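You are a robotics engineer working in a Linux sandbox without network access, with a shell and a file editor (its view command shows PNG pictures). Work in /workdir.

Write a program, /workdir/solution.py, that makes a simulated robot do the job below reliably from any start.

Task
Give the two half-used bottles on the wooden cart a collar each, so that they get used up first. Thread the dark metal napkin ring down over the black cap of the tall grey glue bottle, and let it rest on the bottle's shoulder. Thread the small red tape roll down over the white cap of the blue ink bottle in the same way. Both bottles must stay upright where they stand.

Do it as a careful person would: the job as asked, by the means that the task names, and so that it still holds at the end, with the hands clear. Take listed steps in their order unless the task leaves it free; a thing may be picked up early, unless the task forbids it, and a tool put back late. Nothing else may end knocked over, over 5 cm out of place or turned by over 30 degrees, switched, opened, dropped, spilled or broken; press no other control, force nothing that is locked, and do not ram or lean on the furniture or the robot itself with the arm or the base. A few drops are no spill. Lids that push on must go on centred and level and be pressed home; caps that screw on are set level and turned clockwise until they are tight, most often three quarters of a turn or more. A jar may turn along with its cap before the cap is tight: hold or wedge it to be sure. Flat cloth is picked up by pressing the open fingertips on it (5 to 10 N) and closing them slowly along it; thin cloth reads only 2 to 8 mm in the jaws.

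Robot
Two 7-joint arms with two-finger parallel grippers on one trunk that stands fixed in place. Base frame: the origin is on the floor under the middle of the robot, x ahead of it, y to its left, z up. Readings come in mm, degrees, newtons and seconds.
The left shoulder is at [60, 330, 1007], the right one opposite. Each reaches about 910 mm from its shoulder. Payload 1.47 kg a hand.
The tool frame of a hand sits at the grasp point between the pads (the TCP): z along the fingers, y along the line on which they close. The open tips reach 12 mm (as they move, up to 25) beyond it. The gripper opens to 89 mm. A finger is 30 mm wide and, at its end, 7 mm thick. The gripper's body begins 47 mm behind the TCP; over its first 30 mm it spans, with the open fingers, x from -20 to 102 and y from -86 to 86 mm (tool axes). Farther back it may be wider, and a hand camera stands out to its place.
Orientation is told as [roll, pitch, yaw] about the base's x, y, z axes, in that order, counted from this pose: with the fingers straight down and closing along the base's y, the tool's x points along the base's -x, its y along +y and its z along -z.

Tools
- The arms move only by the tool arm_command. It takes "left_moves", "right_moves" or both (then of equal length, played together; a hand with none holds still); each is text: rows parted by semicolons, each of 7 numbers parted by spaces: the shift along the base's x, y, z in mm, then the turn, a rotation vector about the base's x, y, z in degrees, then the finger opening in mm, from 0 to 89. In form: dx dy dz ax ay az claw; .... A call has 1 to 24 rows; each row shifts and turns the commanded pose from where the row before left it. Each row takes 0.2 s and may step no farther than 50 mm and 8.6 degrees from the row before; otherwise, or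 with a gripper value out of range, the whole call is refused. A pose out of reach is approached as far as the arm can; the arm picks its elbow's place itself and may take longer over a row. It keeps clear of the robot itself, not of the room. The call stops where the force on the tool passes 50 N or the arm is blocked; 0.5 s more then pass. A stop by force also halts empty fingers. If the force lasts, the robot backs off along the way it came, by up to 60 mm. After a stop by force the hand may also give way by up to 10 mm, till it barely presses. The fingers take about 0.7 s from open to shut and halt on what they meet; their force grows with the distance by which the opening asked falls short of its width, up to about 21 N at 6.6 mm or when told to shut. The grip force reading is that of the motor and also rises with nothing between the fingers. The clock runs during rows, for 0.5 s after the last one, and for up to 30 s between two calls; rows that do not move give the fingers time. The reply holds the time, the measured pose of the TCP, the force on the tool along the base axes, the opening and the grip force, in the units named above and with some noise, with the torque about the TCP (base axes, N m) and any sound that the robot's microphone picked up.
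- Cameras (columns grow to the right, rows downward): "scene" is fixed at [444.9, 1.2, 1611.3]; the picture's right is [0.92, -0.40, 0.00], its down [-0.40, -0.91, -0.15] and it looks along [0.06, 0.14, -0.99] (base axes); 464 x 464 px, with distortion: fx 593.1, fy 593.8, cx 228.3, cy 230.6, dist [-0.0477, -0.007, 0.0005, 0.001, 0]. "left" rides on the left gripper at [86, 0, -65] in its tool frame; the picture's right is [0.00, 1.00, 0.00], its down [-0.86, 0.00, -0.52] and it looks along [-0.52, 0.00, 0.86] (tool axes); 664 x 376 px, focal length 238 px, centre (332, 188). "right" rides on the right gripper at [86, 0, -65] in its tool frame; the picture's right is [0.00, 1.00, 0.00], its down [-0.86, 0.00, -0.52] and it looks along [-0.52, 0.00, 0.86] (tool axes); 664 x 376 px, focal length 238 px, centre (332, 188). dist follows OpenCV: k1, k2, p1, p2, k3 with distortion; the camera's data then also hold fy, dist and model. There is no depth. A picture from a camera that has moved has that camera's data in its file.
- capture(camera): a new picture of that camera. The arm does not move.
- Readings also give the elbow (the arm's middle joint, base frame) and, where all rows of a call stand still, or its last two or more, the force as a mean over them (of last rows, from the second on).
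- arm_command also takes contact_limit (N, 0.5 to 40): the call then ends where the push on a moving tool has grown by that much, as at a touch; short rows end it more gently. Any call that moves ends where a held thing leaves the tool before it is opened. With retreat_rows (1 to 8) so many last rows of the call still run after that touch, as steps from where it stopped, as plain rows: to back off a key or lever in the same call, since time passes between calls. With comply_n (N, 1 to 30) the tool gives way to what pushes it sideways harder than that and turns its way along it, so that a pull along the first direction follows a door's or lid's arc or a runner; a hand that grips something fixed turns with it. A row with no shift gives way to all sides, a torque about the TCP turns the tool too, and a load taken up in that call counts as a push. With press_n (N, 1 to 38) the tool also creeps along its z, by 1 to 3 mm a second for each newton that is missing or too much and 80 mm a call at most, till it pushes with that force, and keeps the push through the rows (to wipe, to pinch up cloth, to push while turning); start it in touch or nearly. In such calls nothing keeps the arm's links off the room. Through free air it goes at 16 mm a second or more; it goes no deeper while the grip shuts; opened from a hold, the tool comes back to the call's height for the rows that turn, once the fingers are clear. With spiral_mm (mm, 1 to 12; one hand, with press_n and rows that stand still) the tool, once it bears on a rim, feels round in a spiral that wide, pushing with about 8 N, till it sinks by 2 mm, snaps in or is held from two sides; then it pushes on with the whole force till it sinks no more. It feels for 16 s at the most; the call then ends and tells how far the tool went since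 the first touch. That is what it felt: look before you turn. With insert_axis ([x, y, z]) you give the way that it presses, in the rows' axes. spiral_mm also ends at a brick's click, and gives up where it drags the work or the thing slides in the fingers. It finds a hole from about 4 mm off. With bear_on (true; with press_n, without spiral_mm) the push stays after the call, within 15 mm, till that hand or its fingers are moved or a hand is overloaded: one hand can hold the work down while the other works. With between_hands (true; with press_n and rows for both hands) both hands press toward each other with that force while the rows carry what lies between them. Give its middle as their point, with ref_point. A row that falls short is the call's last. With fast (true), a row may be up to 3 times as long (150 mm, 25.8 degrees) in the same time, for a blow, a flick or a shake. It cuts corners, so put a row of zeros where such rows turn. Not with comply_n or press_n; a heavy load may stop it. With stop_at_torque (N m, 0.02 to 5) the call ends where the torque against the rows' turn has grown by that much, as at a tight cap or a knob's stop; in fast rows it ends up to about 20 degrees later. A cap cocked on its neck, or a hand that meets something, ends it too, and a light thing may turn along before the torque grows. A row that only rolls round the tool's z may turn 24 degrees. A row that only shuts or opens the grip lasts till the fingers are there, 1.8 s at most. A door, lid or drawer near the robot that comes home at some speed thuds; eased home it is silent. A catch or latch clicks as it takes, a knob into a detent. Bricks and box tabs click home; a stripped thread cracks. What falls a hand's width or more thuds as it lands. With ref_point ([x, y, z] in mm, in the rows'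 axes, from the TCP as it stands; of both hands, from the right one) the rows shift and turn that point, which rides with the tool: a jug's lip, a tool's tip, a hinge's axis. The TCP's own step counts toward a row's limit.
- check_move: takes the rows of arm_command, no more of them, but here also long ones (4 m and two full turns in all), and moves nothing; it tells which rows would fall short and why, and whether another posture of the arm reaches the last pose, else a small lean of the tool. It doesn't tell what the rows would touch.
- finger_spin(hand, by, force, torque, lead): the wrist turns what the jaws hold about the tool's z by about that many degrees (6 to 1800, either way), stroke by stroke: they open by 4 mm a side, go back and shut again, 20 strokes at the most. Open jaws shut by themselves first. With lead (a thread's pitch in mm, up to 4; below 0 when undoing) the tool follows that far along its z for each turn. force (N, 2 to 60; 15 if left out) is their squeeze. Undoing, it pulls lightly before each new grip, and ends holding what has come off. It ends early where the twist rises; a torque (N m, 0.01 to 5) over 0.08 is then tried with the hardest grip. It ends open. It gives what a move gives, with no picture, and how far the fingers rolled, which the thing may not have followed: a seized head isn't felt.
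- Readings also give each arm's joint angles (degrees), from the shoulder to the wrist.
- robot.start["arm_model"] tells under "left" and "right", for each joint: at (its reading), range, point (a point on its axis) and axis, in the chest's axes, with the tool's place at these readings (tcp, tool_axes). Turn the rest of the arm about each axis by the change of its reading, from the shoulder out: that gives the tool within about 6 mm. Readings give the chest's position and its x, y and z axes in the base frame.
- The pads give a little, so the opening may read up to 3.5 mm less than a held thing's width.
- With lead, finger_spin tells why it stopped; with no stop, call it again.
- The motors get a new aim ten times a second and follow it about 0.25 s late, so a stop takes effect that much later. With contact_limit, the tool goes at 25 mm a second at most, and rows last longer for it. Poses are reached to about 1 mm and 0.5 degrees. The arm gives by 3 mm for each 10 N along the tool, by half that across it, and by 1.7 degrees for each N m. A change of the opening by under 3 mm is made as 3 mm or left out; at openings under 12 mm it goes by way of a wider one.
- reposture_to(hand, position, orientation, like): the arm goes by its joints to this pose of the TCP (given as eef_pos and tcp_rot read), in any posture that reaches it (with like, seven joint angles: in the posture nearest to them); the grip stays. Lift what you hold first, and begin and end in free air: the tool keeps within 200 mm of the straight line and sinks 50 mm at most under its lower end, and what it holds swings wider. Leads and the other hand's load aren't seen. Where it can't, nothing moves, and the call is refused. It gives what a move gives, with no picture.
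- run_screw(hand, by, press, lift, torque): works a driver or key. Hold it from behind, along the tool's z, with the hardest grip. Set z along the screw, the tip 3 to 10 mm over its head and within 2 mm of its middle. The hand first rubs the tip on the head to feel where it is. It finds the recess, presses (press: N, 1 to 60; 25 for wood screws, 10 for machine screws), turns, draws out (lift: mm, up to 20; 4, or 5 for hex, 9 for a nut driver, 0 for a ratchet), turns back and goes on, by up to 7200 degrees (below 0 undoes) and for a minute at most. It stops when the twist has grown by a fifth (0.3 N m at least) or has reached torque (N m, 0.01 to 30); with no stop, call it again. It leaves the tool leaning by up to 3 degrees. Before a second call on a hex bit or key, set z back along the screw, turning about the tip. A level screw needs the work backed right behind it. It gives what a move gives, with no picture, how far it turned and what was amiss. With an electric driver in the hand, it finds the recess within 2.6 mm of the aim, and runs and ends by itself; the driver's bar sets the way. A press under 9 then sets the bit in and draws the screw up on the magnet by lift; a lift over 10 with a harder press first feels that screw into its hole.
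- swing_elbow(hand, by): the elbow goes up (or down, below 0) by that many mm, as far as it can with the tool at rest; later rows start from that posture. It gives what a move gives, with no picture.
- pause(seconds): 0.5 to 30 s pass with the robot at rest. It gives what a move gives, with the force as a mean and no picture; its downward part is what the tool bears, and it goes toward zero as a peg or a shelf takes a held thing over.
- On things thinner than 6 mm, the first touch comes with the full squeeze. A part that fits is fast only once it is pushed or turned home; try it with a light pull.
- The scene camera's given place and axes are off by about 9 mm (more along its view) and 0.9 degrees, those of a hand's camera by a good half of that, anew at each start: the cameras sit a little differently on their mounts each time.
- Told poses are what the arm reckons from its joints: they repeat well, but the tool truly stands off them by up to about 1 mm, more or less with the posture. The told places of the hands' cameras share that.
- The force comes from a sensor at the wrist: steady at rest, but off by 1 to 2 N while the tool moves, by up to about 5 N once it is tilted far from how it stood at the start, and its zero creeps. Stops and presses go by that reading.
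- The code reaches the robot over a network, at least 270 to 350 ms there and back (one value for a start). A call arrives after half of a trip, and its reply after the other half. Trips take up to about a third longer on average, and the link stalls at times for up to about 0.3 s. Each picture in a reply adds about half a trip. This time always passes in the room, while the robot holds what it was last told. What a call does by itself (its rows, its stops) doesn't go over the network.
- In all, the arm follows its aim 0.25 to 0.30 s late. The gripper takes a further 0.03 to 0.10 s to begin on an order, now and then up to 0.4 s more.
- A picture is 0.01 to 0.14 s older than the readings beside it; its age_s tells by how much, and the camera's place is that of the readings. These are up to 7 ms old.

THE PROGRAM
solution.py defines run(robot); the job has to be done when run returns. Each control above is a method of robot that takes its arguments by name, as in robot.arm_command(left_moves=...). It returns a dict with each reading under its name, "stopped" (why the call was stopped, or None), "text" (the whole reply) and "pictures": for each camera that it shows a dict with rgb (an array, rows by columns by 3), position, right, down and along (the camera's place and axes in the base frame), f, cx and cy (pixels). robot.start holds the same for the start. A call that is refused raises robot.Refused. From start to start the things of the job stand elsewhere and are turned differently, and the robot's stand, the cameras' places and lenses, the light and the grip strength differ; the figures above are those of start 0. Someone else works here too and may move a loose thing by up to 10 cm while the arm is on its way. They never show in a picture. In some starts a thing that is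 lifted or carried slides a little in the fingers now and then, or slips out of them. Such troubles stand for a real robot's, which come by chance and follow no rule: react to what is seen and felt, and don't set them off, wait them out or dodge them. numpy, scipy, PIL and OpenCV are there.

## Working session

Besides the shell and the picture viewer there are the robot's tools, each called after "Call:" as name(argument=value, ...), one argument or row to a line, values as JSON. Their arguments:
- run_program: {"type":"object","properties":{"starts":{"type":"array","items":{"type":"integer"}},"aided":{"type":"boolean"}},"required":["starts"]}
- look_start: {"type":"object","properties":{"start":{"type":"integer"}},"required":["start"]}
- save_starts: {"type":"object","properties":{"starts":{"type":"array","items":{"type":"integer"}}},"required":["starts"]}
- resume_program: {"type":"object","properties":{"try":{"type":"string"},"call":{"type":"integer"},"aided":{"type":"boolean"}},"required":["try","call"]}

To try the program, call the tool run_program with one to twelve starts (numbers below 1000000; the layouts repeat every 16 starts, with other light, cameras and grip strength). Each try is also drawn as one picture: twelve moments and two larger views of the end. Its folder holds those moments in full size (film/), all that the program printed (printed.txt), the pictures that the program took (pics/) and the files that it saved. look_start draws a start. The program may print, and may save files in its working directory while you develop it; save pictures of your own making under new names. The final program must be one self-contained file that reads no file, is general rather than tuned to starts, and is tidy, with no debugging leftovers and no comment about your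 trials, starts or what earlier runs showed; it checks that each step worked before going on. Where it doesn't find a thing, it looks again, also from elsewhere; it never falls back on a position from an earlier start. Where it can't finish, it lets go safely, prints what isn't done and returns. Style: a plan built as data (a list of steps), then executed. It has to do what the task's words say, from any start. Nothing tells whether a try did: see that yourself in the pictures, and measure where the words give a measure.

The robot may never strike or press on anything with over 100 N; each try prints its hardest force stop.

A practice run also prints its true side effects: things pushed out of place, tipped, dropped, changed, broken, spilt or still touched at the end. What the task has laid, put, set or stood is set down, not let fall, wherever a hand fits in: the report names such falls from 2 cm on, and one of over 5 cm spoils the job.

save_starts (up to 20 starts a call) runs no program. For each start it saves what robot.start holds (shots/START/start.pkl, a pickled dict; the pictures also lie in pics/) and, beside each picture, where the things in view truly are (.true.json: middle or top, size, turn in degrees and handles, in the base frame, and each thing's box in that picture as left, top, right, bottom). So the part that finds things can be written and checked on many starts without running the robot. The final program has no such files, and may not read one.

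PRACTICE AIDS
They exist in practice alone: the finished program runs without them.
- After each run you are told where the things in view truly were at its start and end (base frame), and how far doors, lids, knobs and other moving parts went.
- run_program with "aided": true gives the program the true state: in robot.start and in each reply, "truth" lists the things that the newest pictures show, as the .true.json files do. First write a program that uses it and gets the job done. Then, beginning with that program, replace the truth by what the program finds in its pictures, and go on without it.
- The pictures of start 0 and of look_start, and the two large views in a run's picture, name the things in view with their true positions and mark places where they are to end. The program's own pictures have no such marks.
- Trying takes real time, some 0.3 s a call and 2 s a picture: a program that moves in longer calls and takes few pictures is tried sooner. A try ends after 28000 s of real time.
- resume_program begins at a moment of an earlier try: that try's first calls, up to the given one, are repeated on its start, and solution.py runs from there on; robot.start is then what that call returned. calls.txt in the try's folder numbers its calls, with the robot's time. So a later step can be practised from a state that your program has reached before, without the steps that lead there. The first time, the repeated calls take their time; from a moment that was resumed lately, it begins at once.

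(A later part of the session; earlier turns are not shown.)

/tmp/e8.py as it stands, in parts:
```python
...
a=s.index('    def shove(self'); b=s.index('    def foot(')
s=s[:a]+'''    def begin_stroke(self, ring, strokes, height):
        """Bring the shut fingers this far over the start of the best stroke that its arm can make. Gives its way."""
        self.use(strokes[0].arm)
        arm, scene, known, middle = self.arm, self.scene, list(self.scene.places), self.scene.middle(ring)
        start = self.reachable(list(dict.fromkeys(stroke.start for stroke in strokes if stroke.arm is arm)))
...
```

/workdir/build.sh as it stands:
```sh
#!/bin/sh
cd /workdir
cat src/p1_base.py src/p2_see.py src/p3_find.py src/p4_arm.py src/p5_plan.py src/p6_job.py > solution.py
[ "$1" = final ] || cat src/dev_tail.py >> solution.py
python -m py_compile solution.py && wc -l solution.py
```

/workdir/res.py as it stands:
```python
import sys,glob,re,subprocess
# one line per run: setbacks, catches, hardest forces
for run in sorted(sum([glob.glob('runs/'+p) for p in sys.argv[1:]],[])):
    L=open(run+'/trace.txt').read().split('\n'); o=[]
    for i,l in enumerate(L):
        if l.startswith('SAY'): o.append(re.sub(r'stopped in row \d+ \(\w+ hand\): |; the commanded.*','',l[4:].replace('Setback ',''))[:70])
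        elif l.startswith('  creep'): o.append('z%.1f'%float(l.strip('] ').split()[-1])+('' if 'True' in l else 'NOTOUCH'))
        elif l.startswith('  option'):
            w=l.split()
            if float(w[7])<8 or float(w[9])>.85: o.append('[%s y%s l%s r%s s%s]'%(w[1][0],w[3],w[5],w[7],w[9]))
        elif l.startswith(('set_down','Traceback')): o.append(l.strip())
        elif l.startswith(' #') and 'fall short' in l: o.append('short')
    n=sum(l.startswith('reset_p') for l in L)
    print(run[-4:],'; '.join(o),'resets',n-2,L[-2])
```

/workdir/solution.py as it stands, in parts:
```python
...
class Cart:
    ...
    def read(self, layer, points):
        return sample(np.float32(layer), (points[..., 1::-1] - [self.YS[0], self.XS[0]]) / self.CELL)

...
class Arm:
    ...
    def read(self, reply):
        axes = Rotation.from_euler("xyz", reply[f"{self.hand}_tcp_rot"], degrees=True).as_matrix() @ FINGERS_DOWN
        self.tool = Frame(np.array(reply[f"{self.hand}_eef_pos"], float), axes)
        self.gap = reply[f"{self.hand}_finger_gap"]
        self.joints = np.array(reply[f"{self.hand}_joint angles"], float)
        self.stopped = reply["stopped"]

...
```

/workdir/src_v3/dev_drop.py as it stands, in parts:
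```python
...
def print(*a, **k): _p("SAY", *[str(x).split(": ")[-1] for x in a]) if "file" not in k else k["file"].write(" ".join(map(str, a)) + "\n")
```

```bash
cd /workdir && grep -A40 "pick_up tape" runs/028_start1203/trace.txt | grep -v "^ #.*gap" | cut -c1-200 | head -50
```

```text
pick_up tape roll 
  option left yaw 0 lean 30 room 48 strain 0.4 cant 0
  look 15 glue[723.14  49.31 730.45] ink ?[ 723.42 -161.55  731.08] tape[717.56 185.63 730.99] napk[724.67  47.91 827.07]
  look 16 glue[723.14  49.31 730.45] ink ?[ 723.42 -161.55  731.08] tape[717.63 185.76 730.27] napk?[724.67  47.91 827.07]
  look 17 glue?[723.14  49.31 730.45] ink ?[ 723.42 -161.55  731.08] tape[717.3  185.41 730.14] napk?[724.67  47.91 827.07]
  look 18 glue?[723.14  49.31 730.45] ink ?[ 723.42 -161.55  731.08] napk?[724.67  47.91 827.07] hold [ 4.73 -0.07 30.72] lean 29.4 sup 0.90 foot [718.11 185.52 729.91]
  look 19 glue[723.14  49.31 730.45] ink ?[ 723.42 -161.55  731.08] napk?[724.67  47.91 827.07] hold [ 4.75 -0.05 30.87] lean 29.8 sup 0.91 foot [717.52 185.89 743.05]
SAY Setback the left hand has no pose with enough room there
recover
set_down
  look 20 glue[723.16  48.97 730.75] ink ?[ 723.42 -161.55  731.08] napk[724.59  47.66 827.45] hold [ 4.32 -0.05 31.26] lean 29.8 sup 0.96 foot [719.23 185.54 870.95]
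  option left yaw 0 lean 30 room 51 strain 0.0 cant 0
  look 21 glue?[723.16  48.97 730.75] ink [ 722.3  -162.12  729.28] napk?[724.59  47.66 827.45] hold [ 4.61 -0.1  30.99] lean 29.7 sup 0.97 foot [641.76  -3.03 755.42]
  creep touched True foot [642.1   -3.28 729.82]
release
  look 22 glue[723.16  48.97 730.75] ink [ 721.5  -161.37  730.01] tape[640.98  -3.55 730.77] napk?[724.59  47.66 827.45]
pick_up tape roll 
  option right yaw -10 lean 8 room 28 strain 0.0 cant 0
  look 23 glue[723.16  48.97 730.75] ink [ 722.46 -162.96  730.6 ] tape[640.78  -3.98 730.84] napk?[724.59  47.66 827.45]
  look 24 glue?[723.16  48.97 730.75] ink [ 722.46 -162.96  730.6 ] tape[641.11  -3.44 730.41] napk?[724.59  47.66 827.45]
  look 25 glue?[723.16  48.97 730.75] ink ?[ 722.46 -162.96  730.6 ] tape[640.96  -3.12 730.4 ] napk?[724.59  47.66 827.45]
  look 26 glue?[723.16  48.97 730.75] ink ?[ 722.46 -162.96  730.6 ] napk?[724.59  47.66 827.45] hold [ 2.8   0.01 26.05] lean 7.7 sup 0.78 foot [641.39  -2.67 730.21]
  look 27 glue?[723.16  48.97 730.75] ink [ 722.46 -162.96  730.6 ] napk?[724.59  47.66 827.45] hold [ 2.29 -0.01 26.48] lean 7.1 sup 0.88 foot [642.24  -3.19 743.66]
  option right yaw -10 lean 7 room 50 strain 0.1 cant 0
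  look 28 glue[723.16  48.97 730.75] ink [ 723.26 -163.59  730.54] napk?[724.59  47.66 827.45] hold [ 2.04 -0.01 26.76] lean 6.8 sup 0.89 foot [ 723.42 -162.8   848.2 ]
  look 29 glue?[723.16  48.97 730.75] ink [ 723.39 -163.41  730.19] napk?[724.59  47.66 827.45] hold [ 1.91 -0.01 26.85] lean 6.8 sup 0.89 foot [ 723.46 -162.82  833.02]
  creep touched True foot [ 724.12 -162.98  803.71]
release
look_around 
  look 30 glue[723.16  48.97 730.75] ink [ 723.54 -163.57  730.48] tape[ 722.67 -163.18  805.23] napk?[724.59  47.66 827.45]
  look 31 glue[722.81  46.4  730.16] ink [ 723.35 -163.4   730.55] tape[ 722.42 -162.18  806.03] napk[723.75  47.89 826.47]
cpu 9
```

```bash
cd /workdir && ./build.sh final && (python -m pyflakes solution.py || true) ; awk 'length>120{print FILENAME": "FNR": "length}' solution.py; python - <<'E'
import re,ast,collections
s=open('solution.py').read(); t=ast.parse(s)
names=collections.Counter(re.findall(r'[A-Za-z_]\w*',s))
defs=set()
for n in ast.walk(t):
    if isinstance(n,(ast.FunctionDef,ast.ClassDef)): defs.add(n.name)
    elif isinstance(n,ast.Name) and isinstance(n.ctx,ast.Store): defs.add(n.id)
    elif isinstance(n,ast.Attribute) and isinstance(n.ctx,ast.Store): defs.add(n.attr)
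    elif isinstance(n,ast.alias): defs.add(n.asname or n.name)
print([d for d in defs if names[d]<2])
# unused args / locals
for f in ast.walk(t):
    if isinstance(f,ast.FunctionDef):
        loads={n.id for n in ast.walk(f) if isinstance(n,ast.Name) and isinstance(n.ctx,ast.Load)}
        st={n.id for n in ast.walk(f) if isinstance(n,ast.Name) and isinstance(n.ctx,ast.Store)}|{a.arg for a in f.args.args}
        u=st-loads-{'self','_'}
        if u: print(f.name,u)
E
grep -n "#" solution.py | grep -v "# --" | cut -c1-150
```

```text
1475 solution.py
['run', '__matmul__']
carry_to_bottle {'ring'}
let_go {'bottle', 'ring'}
35:    bore: float = 0.0      # radius of a ring's hole
36:    seat: float = 0.0      # height at which a collar's foot rests on a bottle
228:# Straight edges of an open finger that its camera sees; y counts from the pad's face.
232:# Mean and spread of (log brightness, log green/red, log blue/red), counted from the cart's wood.
421:    DEPTH = 240.0      # of the bare wood in front of the nearest box
494:# How far a guess may be off, along and about the thing's own axes.
505:    support: float     # share of its visible outline that lies on edges of the picture
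506:    colour: float      # how well the colours suit it
507:    share: float       # share of its outline that nothing covers
613:        self.cramped = False       # it has fallen short of a pose though nothing stopped it
718:TRAVEL_HEIGHT = 900.0      # the hand and a held ring pass over the bottles here
719:TIP_HEIGHT = 2.2           # of the lowest corner of the pads over a gripped ring's foot
720:# The hand's lean, and how far the pads stay back from the ring's middle.
722:# The hand's lean and cant for hooking a corner of the shut fingertips into a ring's hole.
726:PUSH_LENGTH = 24.0         # tips a ring that stands on its edge well past its balance
727:TURN_PRICE = 0.04          # mm of room that a degree of turning with a ring has to gain
821:        self.failures = []     # (arm, pose) where the arm fell short or met something
822:        self.fallen = set()    # rings that have slipped or been shoved, and so may stand on edge
929:            ramp = direction + 0.45 * UP      # the pushed side rises as the ring tips
938:                overhang = max(-pose.frame.axes[:, 2] @ direction, 0)      # would pin the ring down
1026:LIGHT_TOUCH, TOUCH, FIRM_TOUCH = 2.5, 5.0, 14.0      # N
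1027:# Where to aim in turn, toward the camera and across, while the ring keeps catching on the cap.
1036:        self.arms = []                     # those whose camera has looked over the cart
1037:        self.arm = self.both["left"]       # the arm at work; the other one rests
1040:        self.ring = self.hold = None       # the ring in the hand, and its frame in the tool frame
1041:        self.option = None                 # how the hand is to stand at the bottle
1042:        self.lost = set()                  # things that a look from all sides did not show
1448:        *COLLARS,      # the second round only acts on a collar that is not on its bottle
python3.13: No module named pyflakes
```

```bash
cd /workdir && ./build.sh
```

```text
1536 solution.py
```

Call:
run_program(
  starts=[1208,1209,1210,1211,1212,1213,1214,1215,1216,1217,1218,1219],
)

```text
start 1208: the program ran to its end; ended at 139 s after 67 calls; force stops 0; side effects: none; picture: runs/029_start1208/film.png
truly, at the start (base frame, mm): napkin ring middle [654.0, -142.0, 739.0], turned -21.0 degrees; glue bottle middle [547.0, 41.0, 792.0], turned -178.0 degrees; paper tape roll middle [612.0, 42.0, 737.0], turned 143.0 degrees; ink bottle middle [694.0, 189.0, 777.0], turned 21.0 degrees; small keepsake box lid middle [870.0, 100.0, 945.0], turned -90.0 degrees; small keepsake box middle [870.0, 100.0, 907.0], turned -90.0 degrees
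truly, at the end (base frame, mm): napkin ring middle [546.0, 42.0, 836.0], turned -21.0 degrees; glue bottle middle [547.0, 41.0, 792.0], turned -178.0 degrees; paper tape roll middle [694.0, 189.0, 812.0], turned -46.0 degrees; ink bottle middle [694.0, 189.0, 777.0], turned 21.0 degrees; flat gift bag middle [624.0, -372.0, 754.0], turned -84.0 degrees; flat gift bag middle [620.0, -372.0, 747.0], turned -95.0 degrees; flat gift bag middle [621.0, -367.0, 740.0], turned -92.0 degrees; flat gift bag middle [622.0, -371.0, 733.0], turned -84.0 degrees
truly, parts that move: cart pull out tray slides from 0 (shut) to 260 (open) mm: 0 at the start, 0 to 0 on the way, 0 at the end

start 1209: the program ran to its end; ended at 125 s after 65 calls; force stops 0; side effects: none; picture: runs/029_start1209/film.png
truly, at the start (base frame, mm): napkin ring middle [742.0, 38.0, 739.0], turned -15.0 degrees; glue bottle middle [755.0, 163.0, 792.0], turned 145.0 degrees; paper tape roll middle [610.0, 180.0, 737.0], turned 170.0 degrees; ink bottle middle [776.0, -177.0, 777.0], turned 179.0 degrees
truly, at the end (base frame, mm): napkin ring middle [755.0, 163.0, 836.0], turned -5.0 degrees; glue bottle middle [755.0, 163.0, 792.0], turned 145.0 degrees; paper tape roll middle [776.0, -177.0, 812.0], turned 148.0 degrees; ink bottle middle [776.0, -177.0, 777.0], turned 179.0 degrees; flat gift bag middle [674.0, -372.0, 754.0], turned -84.0 degrees; flat gift bag middle [670.0, -372.0, 747.0], turned -95.0 degrees; flat gift bag middle [671.0, -367.0, 740.0], turned -92.0 degrees; flat gift bag middle [672.0, -371.0, 733.0], turned -84.0 degrees
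truly, parts that move: cart pull out tray slides from 0 (shut) to 260 (open) mm: 0 at the start, 0 to 0 on the way, 0 at the end

start 1210: the program ran to its end; ended at 115 s after 60 calls; force stops 0; side effects: none; picture: runs/029_start1210/film.png
truly, at the start (base frame, mm): napkin ring middle [624.0, 14.0, 739.0], turned 9.0 degrees; glue bottle middle [520.0, 129.0, 792.0], turned 114.0 degrees; paper tape roll middle [590.0, 234.0, 737.0], turned 112.0 degrees; ink bottle middle [505.0, 15.0, 777.0], turned 130.0 degrees; flat gift bag middle [574.0, -322.0, 754.0], turned -84.0 degrees; flat gift bag middle [570.0, -322.0, 747.0], turned -95.0 degrees; flat gift bag middle [571.0, -317.0, 740.0], turned -92.0 degrees; card box lid middle [785.0, -145.0, 911.0], turned -90.0 degrees; flat gift bag middle [572.0, -321.0, 733.0], turned -84.0 degrees; gift card middle [785.0, -190.0, 930.0], turned -100.0 degrees; envelope middle [602.0, -233.0, 661.0], turned -178.0 degrees; magazine middle [601.0, -227.0, 653.0], turned -177.0 degrees; card box middle [785.0, -145.0, 828.0], turned -90.0 degrees; booklet middle [607.0, -232.0, 647.0], turned -178.0 degrees; cart pull out tray middle [690.0, -180.0, 635.0], slid to 0.0 (shut 0.0, open 260.0)
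truly, at the end (base frame, mm): napkin ring middle [520.0, 129.0, 836.0], turned 9.0 degrees; glue bottle middle [520.0, 129.0, 792.0], turned 114.0 degrees; paper tape roll middle [505.0, 15.0, 812.0], turned 118.0 degrees; ink bottle middle [505.0, 15.0, 777.0], turned 130.0 degrees; flat gift bag middle [574.0, -322.0, 754.0], turned -84.0 degrees; flat gift bag middle [570.0, -322.0, 747.0], turned -95.0 degrees; flat gift bag middle [571.0, -317.0, 740.0], turned -92.0 degrees; flat gift bag middle [572.0, -321.0, 733.0], turned -84.0 degrees; gift card middle [785.0, -190.0, 930.0], turned -100.0 degrees
truly, parts that move: cart pull out tray slides from 0 (shut) to 260 (open) mm: 0 at the start, 0 to 0 on the way, 0 at the end

start 1211: the program ran to its end; ended at 153 s after 79 calls; force stops 0; side effects: none; picture: runs/029_start1211/film.png
truly, at the start (base frame, mm): napkin ring middle [729.0, -58.0, 739.0], turned 87.0 degrees; glue bottle middle [650.0, 142.0, 792.0], turned 9.0 degrees; paper tape roll middle [561.0, 6.0, 737.0], turned -33.0 degrees; ink bottle middle [625.0, -4.0, 777.0], turned 169.0 degrees; flat gift bag middle [624.0, -372.0, 754.0], turned -84.0 degrees; card box lid middle [835.0, -195.0, 911.0], turned -90.0 degrees; flat gift bag middle [620.0, -372.0, 747.0], turned -95.0 degrees; gift card middle [835.0, -240.0, 930.0], turned -100.0 degrees; flat gift bag middle [621.0, -367.0, 740.0], turned -92.0 degrees; flat gift bag middle [622.0, -371.0, 733.0], turned -84.0 degrees; booklet middle [663.0, 16.0, 653.0], turned -177.0 degrees; small keepsake box lid middle [870.0, 100.0, 945.0], turned -90.0 degrees
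truly, at the end (base frame, mm): napkin ring middle [650.0, 142.0, 836.0], turned 87.0 degrees; glue bottle middle [650.0, 142.0, 792.0], turned 9.0 degrees; paper tape roll middle [624.0, -4.0, 812.0], turned -23.0 degrees; ink bottle middle [625.0, -4.0, 777.0], turned 169.0 degrees; flat gift bag middle [624.0, -372.0, 754.0], turned -84.0 degrees; flat gift bag middle [620.0, -372.0, 747.0], turned -95.0 degrees; flat gift bag middle [621.0, -367.0, 740.0], turned -92.0 degrees; flat gift bag middle [622.0, -371.0, 733.0], turned -84.0 degrees
truly, parts that move: cart pull out tray slides from 0 (shut) to 260 (open) mm: 0 at the start, 0 to 0 on the way, 0 at the end
thread the napkin ring onto the glue bottle: Setback: stopped in row 5 (left hand): the held thing left the tool; the commanded pose is now the measured one
the napkin ring has slipped out of the fingers

start 1212: the program ran to its end; ended at 124 s after 64 calls; force stops 0; side effects: none; picture: runs/029_start1212/film.png
truly, at the start (base frame, mm): napkin ring middle [658.0, -128.0, 739.0], turned -13.0 degrees; glue bottle middle [508.0, -81.0, 792.0], turned 118.0 degrees; paper tape roll middle [511.0, 178.0, 737.0], turned -147.0 degrees; ink bottle middle [493.0, 51.0, 777.0], turned -122.0 degrees; flat gift bag middle [574.0, -372.0, 754.0], turned -84.0 degrees; flat gift bag middle [570.0, -372.0, 747.0], turned -95.0 degrees; card box lid middle [785.0, -195.0, 911.0], turned -90.0 degrees; flat gift bag middle [571.0, -367.0, 740.0], turned -92.0 degrees; gift card middle [785.0, -240.0, 930.0], turned -100.0 degrees; flat gift bag middle [572.0, -371.0, 733.0], turned -84.0 degrees; envelope middle [602.0, -283.0, 661.0], turned -178.0 degrees; magazine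 middle [601.0, -277.0, 653.0], turned -177.0 degrees; card box middle [785.0, -195.0, 828.0], turned -90.0 degrees; booklet middle [607.0, -282.0, 647.0], turned -178.0 degrees; booklet middle [613.0, 16.0, 653.0], turned -177.0 degrees
truly, at the end (base frame, mm): napkin ring middle [508.0, -81.0, 836.0], turned -13.0 degrees; glue bottle middle [508.0, -81.0, 792.0], turned 118.0 degrees; paper tape roll middle [493.0, 51.0, 812.0], turned -147.0 degrees; ink bottle middle [493.0, 51.0, 777.0], turned -122.0 degrees; flat gift bag middle [574.0, -372.0, 754.0], turned -84.0 degrees; flat gift bag middle [570.0, -372.0, 747.0], turned -95.0 degrees; flat gift bag middle [571.0, -367.0, 740.0], turned -92.0 degrees; flat gift bag middle [572.0, -371.0, 733.0], turned -84.0 degrees; gift card middle [785.0, -240.0, 930.0], turned -100.0 degrees; card box lid middle [785.0, -195.0, 911.0], turned -90.0 degrees
truly, parts that move: cart pull out tray slides from 0 (shut) to 260 (open) mm: 0 at the start, 0 to 0 on the way, 0 at the end

start 1213: the program ran to its end; ended at 119 s after 61 calls; force stops 0; side effects: none; picture: runs/029_start1213/film.png
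truly, at the start (base frame, mm): napkin ring middle [585.0, -160.0, 739.0], turned 78.0 degrees; glue bottle middle [661.0, -169.0, 792.0], turned 27.0 degrees; paper tape roll middle [572.0, -9.0, 737.0], turned 87.0 degrees; ink bottle middle [665.0, -6.0, 777.0], turned -111.0 degrees; flat gift bag middle [624.0, -372.0, 754.0], turned -84.0 degrees; flat gift bag middle [620.0, -372.0, 747.0], turned -95.0 degrees; flat gift bag middle [621.0, -367.0, 740.0], turned -92.0 degrees; flat gift bag middle [622.0, -371.0, 733.0], turned -84.0 degrees; small keepsake box lid middle [870.0, 100.0, 945.0], turned -90.0 degrees; small keepsake box middle [870.0, 100.0, 907.0], turned -90.0 degrees; booklet middle [663.0, 16.0, 653.0], turned -177.0 degrees
truly, at the end (base frame, mm): napkin ring middle [661.0, -169.0, 836.0], turned 78.0 degrees; glue bottle middle [661.0, -169.0, 792.0], turned 27.0 degrees; paper tape roll middle [665.0, -6.0, 812.0], turned 87.0 degrees; ink bottle middle [665.0, -6.0, 777.0], turned -111.0 degrees; flat gift bag middle [624.0, -372.0, 754.0], turned -84.0 degrees; flat gift bag middle [620.0, -372.0, 747.0], turned -95.0 degrees; flat gift bag middle [621.0, -367.0, 740.0], turned -92.0 degrees; flat gift bag middle [622.0, -371.0, 733.0], turned -84.0 degrees
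truly, parts that move: cart pull out tray slides from 0 (shut) to 260 (open) mm: 0 at the start, 0 to 0 on the way, 0 at the end

start 1214: the program ran to its end; ended at 126 s after 65 calls; force stops 0; side effects: none; picture: runs/029_start1214/film.png
truly, at the start (base frame, mm): napkin ring middle [671.0, -24.0, 739.0], turned -141.0 degrees; glue bottle middle [741.0, -96.0, 792.0], turned -26.0 degrees; paper tape roll middle [622.0, 57.0, 737.0], turned -65.0 degrees; ink bottle middle [711.0, 190.0, 777.0], turned 134.0 degrees; flat gift bag middle [674.0, -322.0, 754.0], turned -84.0 degrees; flat gift bag middle [670.0, -322.0, 747.0], turned -95.0 degrees; flat gift bag middle [671.0, -317.0, 740.0], turned -92.0 degrees; flat gift bag middle [672.0, -321.0, 733.0], turned -84.0 degrees
truly, at the end (base frame, mm): napkin ring middle [742.0, -96.0, 836.0], turned -144.0 degrees; glue bottle middle [741.0, -96.0, 792.0], turned -26.0 degrees; paper tape roll middle [712.0, 190.0, 812.0], turned -64.0 degrees; ink bottle middle [711.0, 190.0, 777.0], turned 134.0 degrees; flat gift bag middle [674.0, -322.0, 754.0], turned -84.0 degrees; flat gift bag middle [670.0, -322.0, 747.0], turned -95.0 degrees; flat gift bag middle [671.0, -317.0, 740.0], turned -92.0 degrees; flat gift bag middle [672.0, -321.0, 733.0], turned -84.0 degrees
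truly, parts that move: cart pull out tray slides from 0 (shut) to 260 (open) mm: 0 at the start, 0 to 0 on the way, 0 at the end

start 1215: the program ran to its end; ended at 187 s after 98 calls; force stops 0; side effects: none; picture: runs/029_start1215/film.png
truly, at the start (base frame, mm): napkin ring middle [617.0, -159.0, 739.0], turned 145.0 degrees; glue bottle middle [629.0, -88.0, 792.0], turned 0.0 degrees; paper tape roll middle [643.0, -13.0, 737.0], turned 89.0 degrees; ink bottle middle [527.0, 25.0, 777.0], turned 3.0 degrees; flat gift bag middle [574.0, -372.0, 754.0], turned -84.0 degrees; flat gift bag middle [570.0, -372.0, 747.0], turned -95.0 degrees; flat gift bag middle [571.0, -367.0, 740.0], turned -92.0 degrees; flat gift bag middle [572.0, -371.0, 733.0], turned -84.0 degrees; small keepsake box lid middle [820.0, 100.0, 945.0], turned -90.0 degrees; gift card middle [785.0, -240.0, 930.0], turned -100.0 degrees; card box lid middle [785.0, -195.0, 911.0], turned -90.0 degrees; small keepsake box middle [820.0, 100.0, 907.0], turned -90.0 degrees; keepsake box lid middle [815.0, 100.0, 836.0], turned -90.0 degrees; envelope middle [602.0, -283.0, 661.0], turned -178.0 degrees; magazine middle [601.0, -277.0, 653.0], turned -177.0 degrees; booklet middle [607.0, -282.0, 647.0], turned -178.0 degrees
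truly, at the end (base frame, mm): napkin ring middle [629.0, -88.0, 836.0], turned 136.0 degrees; glue bottle middle [629.0, -88.0, 792.0], turned 0.0 degrees; paper tape roll middle [528.0, 24.0, 812.0], turned 89.0 degrees; ink bottle middle [527.0, 25.0, 777.0], turned 3.0 degrees; flat gift bag middle [574.0, -372.0, 754.0], turned -84.0 degrees; flat gift bag middle [570.0, -372.0, 747.0], turned -95.0 degrees; flat gift bag middle [571.0, -367.0, 740.0], turned -92.0 degrees; flat gift bag middle [572.0, -371.0, 733.0], turned -84.0 degrees; gift card middle [785.0, -240.0, 930.0], turned -100.0 degrees; card box lid middle [785.0, -195.0, 911.0], turned -90.0 degrees
truly, parts that move: cart pull out tray slides from 0 (shut) to 260 (open) mm: 0 at the start, 0 to 0 on the way, 0 at the end
thread the napkin ring onto the glue bottle: Setback: stopped in row 4 (right hand): the held thing left the tool; the commanded pose is now the measured one
the napkin ring has slipped out of the fingers
thread the napkin ring onto the glue bottle: Setback: stopped in row 7 (right hand): the held thing left the tool; the commanded pose is now the measured one
the napkin ring has slipped out of the fingers

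start 1216: the program ran to its end; ended at 115 s after 63 calls; force stops 0; side effects: none; picture: runs/029_start1216/film.png
truly, at the start (base frame, mm): napkin ring middle [533.0, 117.0, 739.0], turned -58.0 degrees; glue bottle middle [611.0, 37.0, 792.0], turned -18.0 degrees; paper tape roll middle [598.0, 129.0, 737.0], turned -105.0 degrees; ink bottle middle [674.0, 132.0, 777.0], turned -91.0 degrees; card box lid middle [785.0, -145.0, 911.0], turned -90.0 degrees; small keepsake box lid middle [820.0, 150.0, 945.0], turned -90.0 degrees; gift card middle [785.0, -190.0, 930.0], turned -100.0 degrees
truly, at the end (base frame, mm): napkin ring middle [610.0, 37.0, 836.0], turned -69.0 degrees; glue bottle middle [611.0, 37.0, 792.0], turned -18.0 degrees; paper tape roll middle [674.0, 133.0, 812.0], turned -95.0 degrees; ink bottle middle [674.0, 132.0, 777.0], turned -91.0 degrees; flat gift bag middle [574.0, -322.0, 754.0], turned -84.0 degrees; flat gift bag middle [570.0, -321.0, 747.0], turned -95.0 degrees; flat gift bag middle [572.0, -317.0, 740.0], turned -92.0 degrees; flat gift bag middle [572.0, -321.0, 733.0], turned -84.0 degrees; gift card middle [785.0, -190.0, 930.0], turned -100.0 degrees
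truly, parts that move: cart pull out tray slides from 0 (shut) to 260 (open) mm: 0 at the start, 0 to 0 on the way, 0 at the end

start 1217: the program ran to its end; ended at 151 s after 73 calls; force stops 0; side effects: none; picture: runs/029_start1217/film.png
truly, at the start (base frame, mm): napkin ring middle [734.0, -104.0, 739.0], turned 120.0 degrees; glue bottle middle [669.0, 71.0, 792.0], turned -85.0 degrees; paper tape roll middle [703.0, 147.0, 737.0], turned -160.0 degrees; ink bottle middle [651.0, -88.0, 777.0], turned -175.0 degrees; flat gift bag middle [674.0, -372.0, 754.0], turned -84.0 degrees; flat gift bag middle [670.0, -372.0, 747.0], turned -95.0 degrees; flat gift bag middle [671.0, -367.0, 740.0], turned -92.0 degrees; flat gift bag middle [672.0, -371.0, 733.0], turned -84.0 degrees
truly, at the end (base frame, mm): napkin ring middle [668.0, 71.0, 836.0], turned 109.0 degrees; glue bottle middle [669.0, 71.0, 792.0], turned -85.0 degrees; paper tape roll middle [651.0, -89.0, 812.0], turned -160.0 degrees; ink bottle middle [651.0, -88.0, 777.0], turned -175.0 degrees; flat gift bag middle [674.0, -372.0, 754.0], turned -84.0 degrees; flat gift bag middle [670.0, -372.0, 747.0], turned -95.0 degrees; flat gift bag middle [671.0, -367.0, 740.0], turned -92.0 degrees; flat gift bag middle [672.0, -371.0, 733.0], turned -84.0 degrees
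thread the napkin ring onto the glue bottle: Setback: things no longer stand as they did

start 1218: the program ran to its end; ended at 132 s after 69 calls; force stops 0; side effects: none; picture: runs/029_start1218/film.png
truly, at the start (base frame, mm): napkin ring middle [704.0, 111.0, 739.0], turned 111.0 degrees; glue bottle middle [670.0, -58.0, 792.0], turned -71.0 degrees; paper tape roll middle [556.0, 98.0, 737.0], turned -9.0 degrees; ink bottle middle [568.0, 12.0, 777.0], turned -27.0 degrees; flat gift bag middle [624.0, -322.0, 754.0], turned -84.0 degrees; flat gift bag middle [620.0, -322.0, 747.0], turned -95.0 degrees; flat gift bag middle [621.0, -317.0, 740.0], turned -92.0 degrees; flat gift bag middle [622.0, -321.0, 733.0], turned -84.0 degrees; gift card middle [835.0, -190.0, 930.0], turned -100.0 degrees; card box lid middle [835.0, -145.0, 911.0], turned -90.0 degrees; envelope middle [652.0, -233.0, 661.0], turned -178.0 degrees; magazine middle [651.0, -227.0, 653.0], turned -177.0 degrees; booklet middle [657.0, -232.0, 647.0], turned -178.0 degrees
truly, at the end (base frame, mm): napkin ring middle [670.0, -58.0, 836.0], turned 118.0 degrees; glue bottle middle [670.0, -58.0, 792.0], turned -71.0 degrees; paper tape roll middle [568.0, 13.0, 812.0], turned -11.0 degrees; ink bottle middle [568.0, 12.0, 777.0], turned -27.0 degrees; flat gift bag middle [624.0, -322.0, 754.0], turned -84.0 degrees; flat gift bag middle [620.0, -322.0, 747.0], turned -95.0 degrees; flat gift bag middle [621.0, -317.0, 740.0], turned -92.0 degrees; flat gift bag middle [622.0, -321.0, 733.0], turned -84.0 degrees
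truly, parts that move: cart pull out tray slides from 0 (shut) to 260 (open) mm: 0 at the start, 0 to 0 on the way, 0 at the end
thread the napkin ring onto the glue bottle: Setback: the napkin ring is not in sight

start 1219: the program ran to its end; ended at 118 s after 64 calls; force stops 0; side effects: none; picture: runs/029_start1219/film.png
truly, at the start (base frame, mm): napkin ring middle [664.0, -109.0, 739.0], turned 9.0 degrees; glue bottle middle [723.0, 48.0, 792.0], turned -49.0 degrees; paper tape roll middle [717.0, 186.0, 737.0], turned -168.0 degrees; ink bottle middle [723.0, -163.0, 777.0], turned -98.0 degrees
truly, at the end (base frame, mm): napkin ring middle [723.0, 48.0, 836.0], turned 19.0 degrees; glue bottle middle [723.0, 48.0, 792.0], turned -49.0 degrees; paper tape roll middle [722.0, -163.0, 812.0], turned -178.0 degrees; ink bottle middle [723.0, -163.0, 777.0], turned -98.0 degrees; flat gift bag middle [674.0, -372.0, 754.0], turned -84.0 degrees; flat gift bag middle [670.0, -372.0, 747.0], turned -95.0 degrees; flat gift bag middle [671.0, -367.0, 740.0], turned -92.0 degrees; flat gift bag middle [672.0, -371.0, 733.0], turned -84.0 degrees
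truly, parts that move: cart pull out tray slides from 0 (shut) to 260 (open) mm: 0 at the start, 0 to 0 on the way, 0 at the end
```

```bash
cd /workdir && python res.py '029*'
```

```text
1208 z827.8; z802.8 resets 0 cpu 8
1209 z827.8; z803.5 resets 0 cpu 7
1210 z826.8; z803.6 resets 0 cpu 7
1211 the held thing left the tool; z827.3; z802.1 resets 0 cpu 10
1212 z827.5; z802.8 resets 0 cpu 8
1213 z827.2; z803.4 resets 0 cpu 7
1214 z827.8; z804.5 resets 0 cpu 8
1215 the held thing left the tool; the held thing left the tool; z827.5; z804.5 resets 0 cpu 13
1216 z826.7; z803.7 resets 0 cpu 7
1217 things no longer stand as they did; [r y0 l30 r7 s0.3]; z827.1; z804.5 resets 1 cpu 16
1218 the napkin ring is not in sight; z827.2; z803.5 resets 0 cpu 9
1219 z827.3; [l y-20 l30 r51 s0.9]; z804.3 resets 0 cpu 7
```

```bash
cd /workdir && ./build.sh final && cp solution.py solution_final_candidate.py && grep -nE "open\(|pickle|truth|_LOG|trace|import " solution.py; tail -45 solution.py
```

```text
1475 solution.py
5:from contextlib import suppress
6:from dataclasses import dataclass, field, replace
7:from functools import cached_property, lru_cache
8:from itertools import product
10:import cv2
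11:import numpy as np
12:from scipy import ndimage
13:from scipy.spatial.transform import Rotation
@dataclass(frozen=True)
class Stage:
    """Steps that reach one aim. One that returns True ends the stage; after a setback they begin again."""
    aim: str
    steps: tuple
    things: tuple = ()
    attempts: int = 3


COLLAR_STEPS = (Job.find_things, Job.collared, Job.lay_flat, Job.drag_clear, Job.bring_within_reach, Job.take_ring,
                Job.carry_to_bottle, Job.thread_ring, Job.let_go, Job.check_collars)
COLLARS = [Stage(f"thread the {ring.name} onto the {bottle.name}", COLLAR_STEPS, (ring, bottle), 8)
           for ring, bottle in BOTTLE_FOR.items()]
PLAN = [Stage("bring the arms to rest", (Job.get_ready,)),
        Stage("look over the cart from the right", (Job.survey,), ("right",)),
        Stage("look over the cart from the left", (Job.survey,), ("left",)),
        *COLLARS,
        *COLLARS,      # the second round only acts on a collar that is not on its bottle
        Stage("set down what is still held", (Job.empty_hand,)),
        Stage("take the hands clear", (Job.rest,))]


def carry_out(stage, job):
    """Tells whether the stage reached its aim."""
    for _ in range(stage.attempts):
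        try:
            for step in stage.steps:
                if step(job, *stage.things):
                    break
            return True
        except Exception as trouble:
            print(f"{stage.aim}: {type(trouble).__name__}: {trouble}")
            with suppress(Exception):
                job.recover()
            if isinstance(trouble, Impasse):
                break
    return False


def run(robot):
    job = Job(robot)
    reached = {stage.aim: carry_out(stage, job) for stage in PLAN}
    for aim in reached:
        if not reached[aim]:
            print(f"NOT DONE: {aim}")
```

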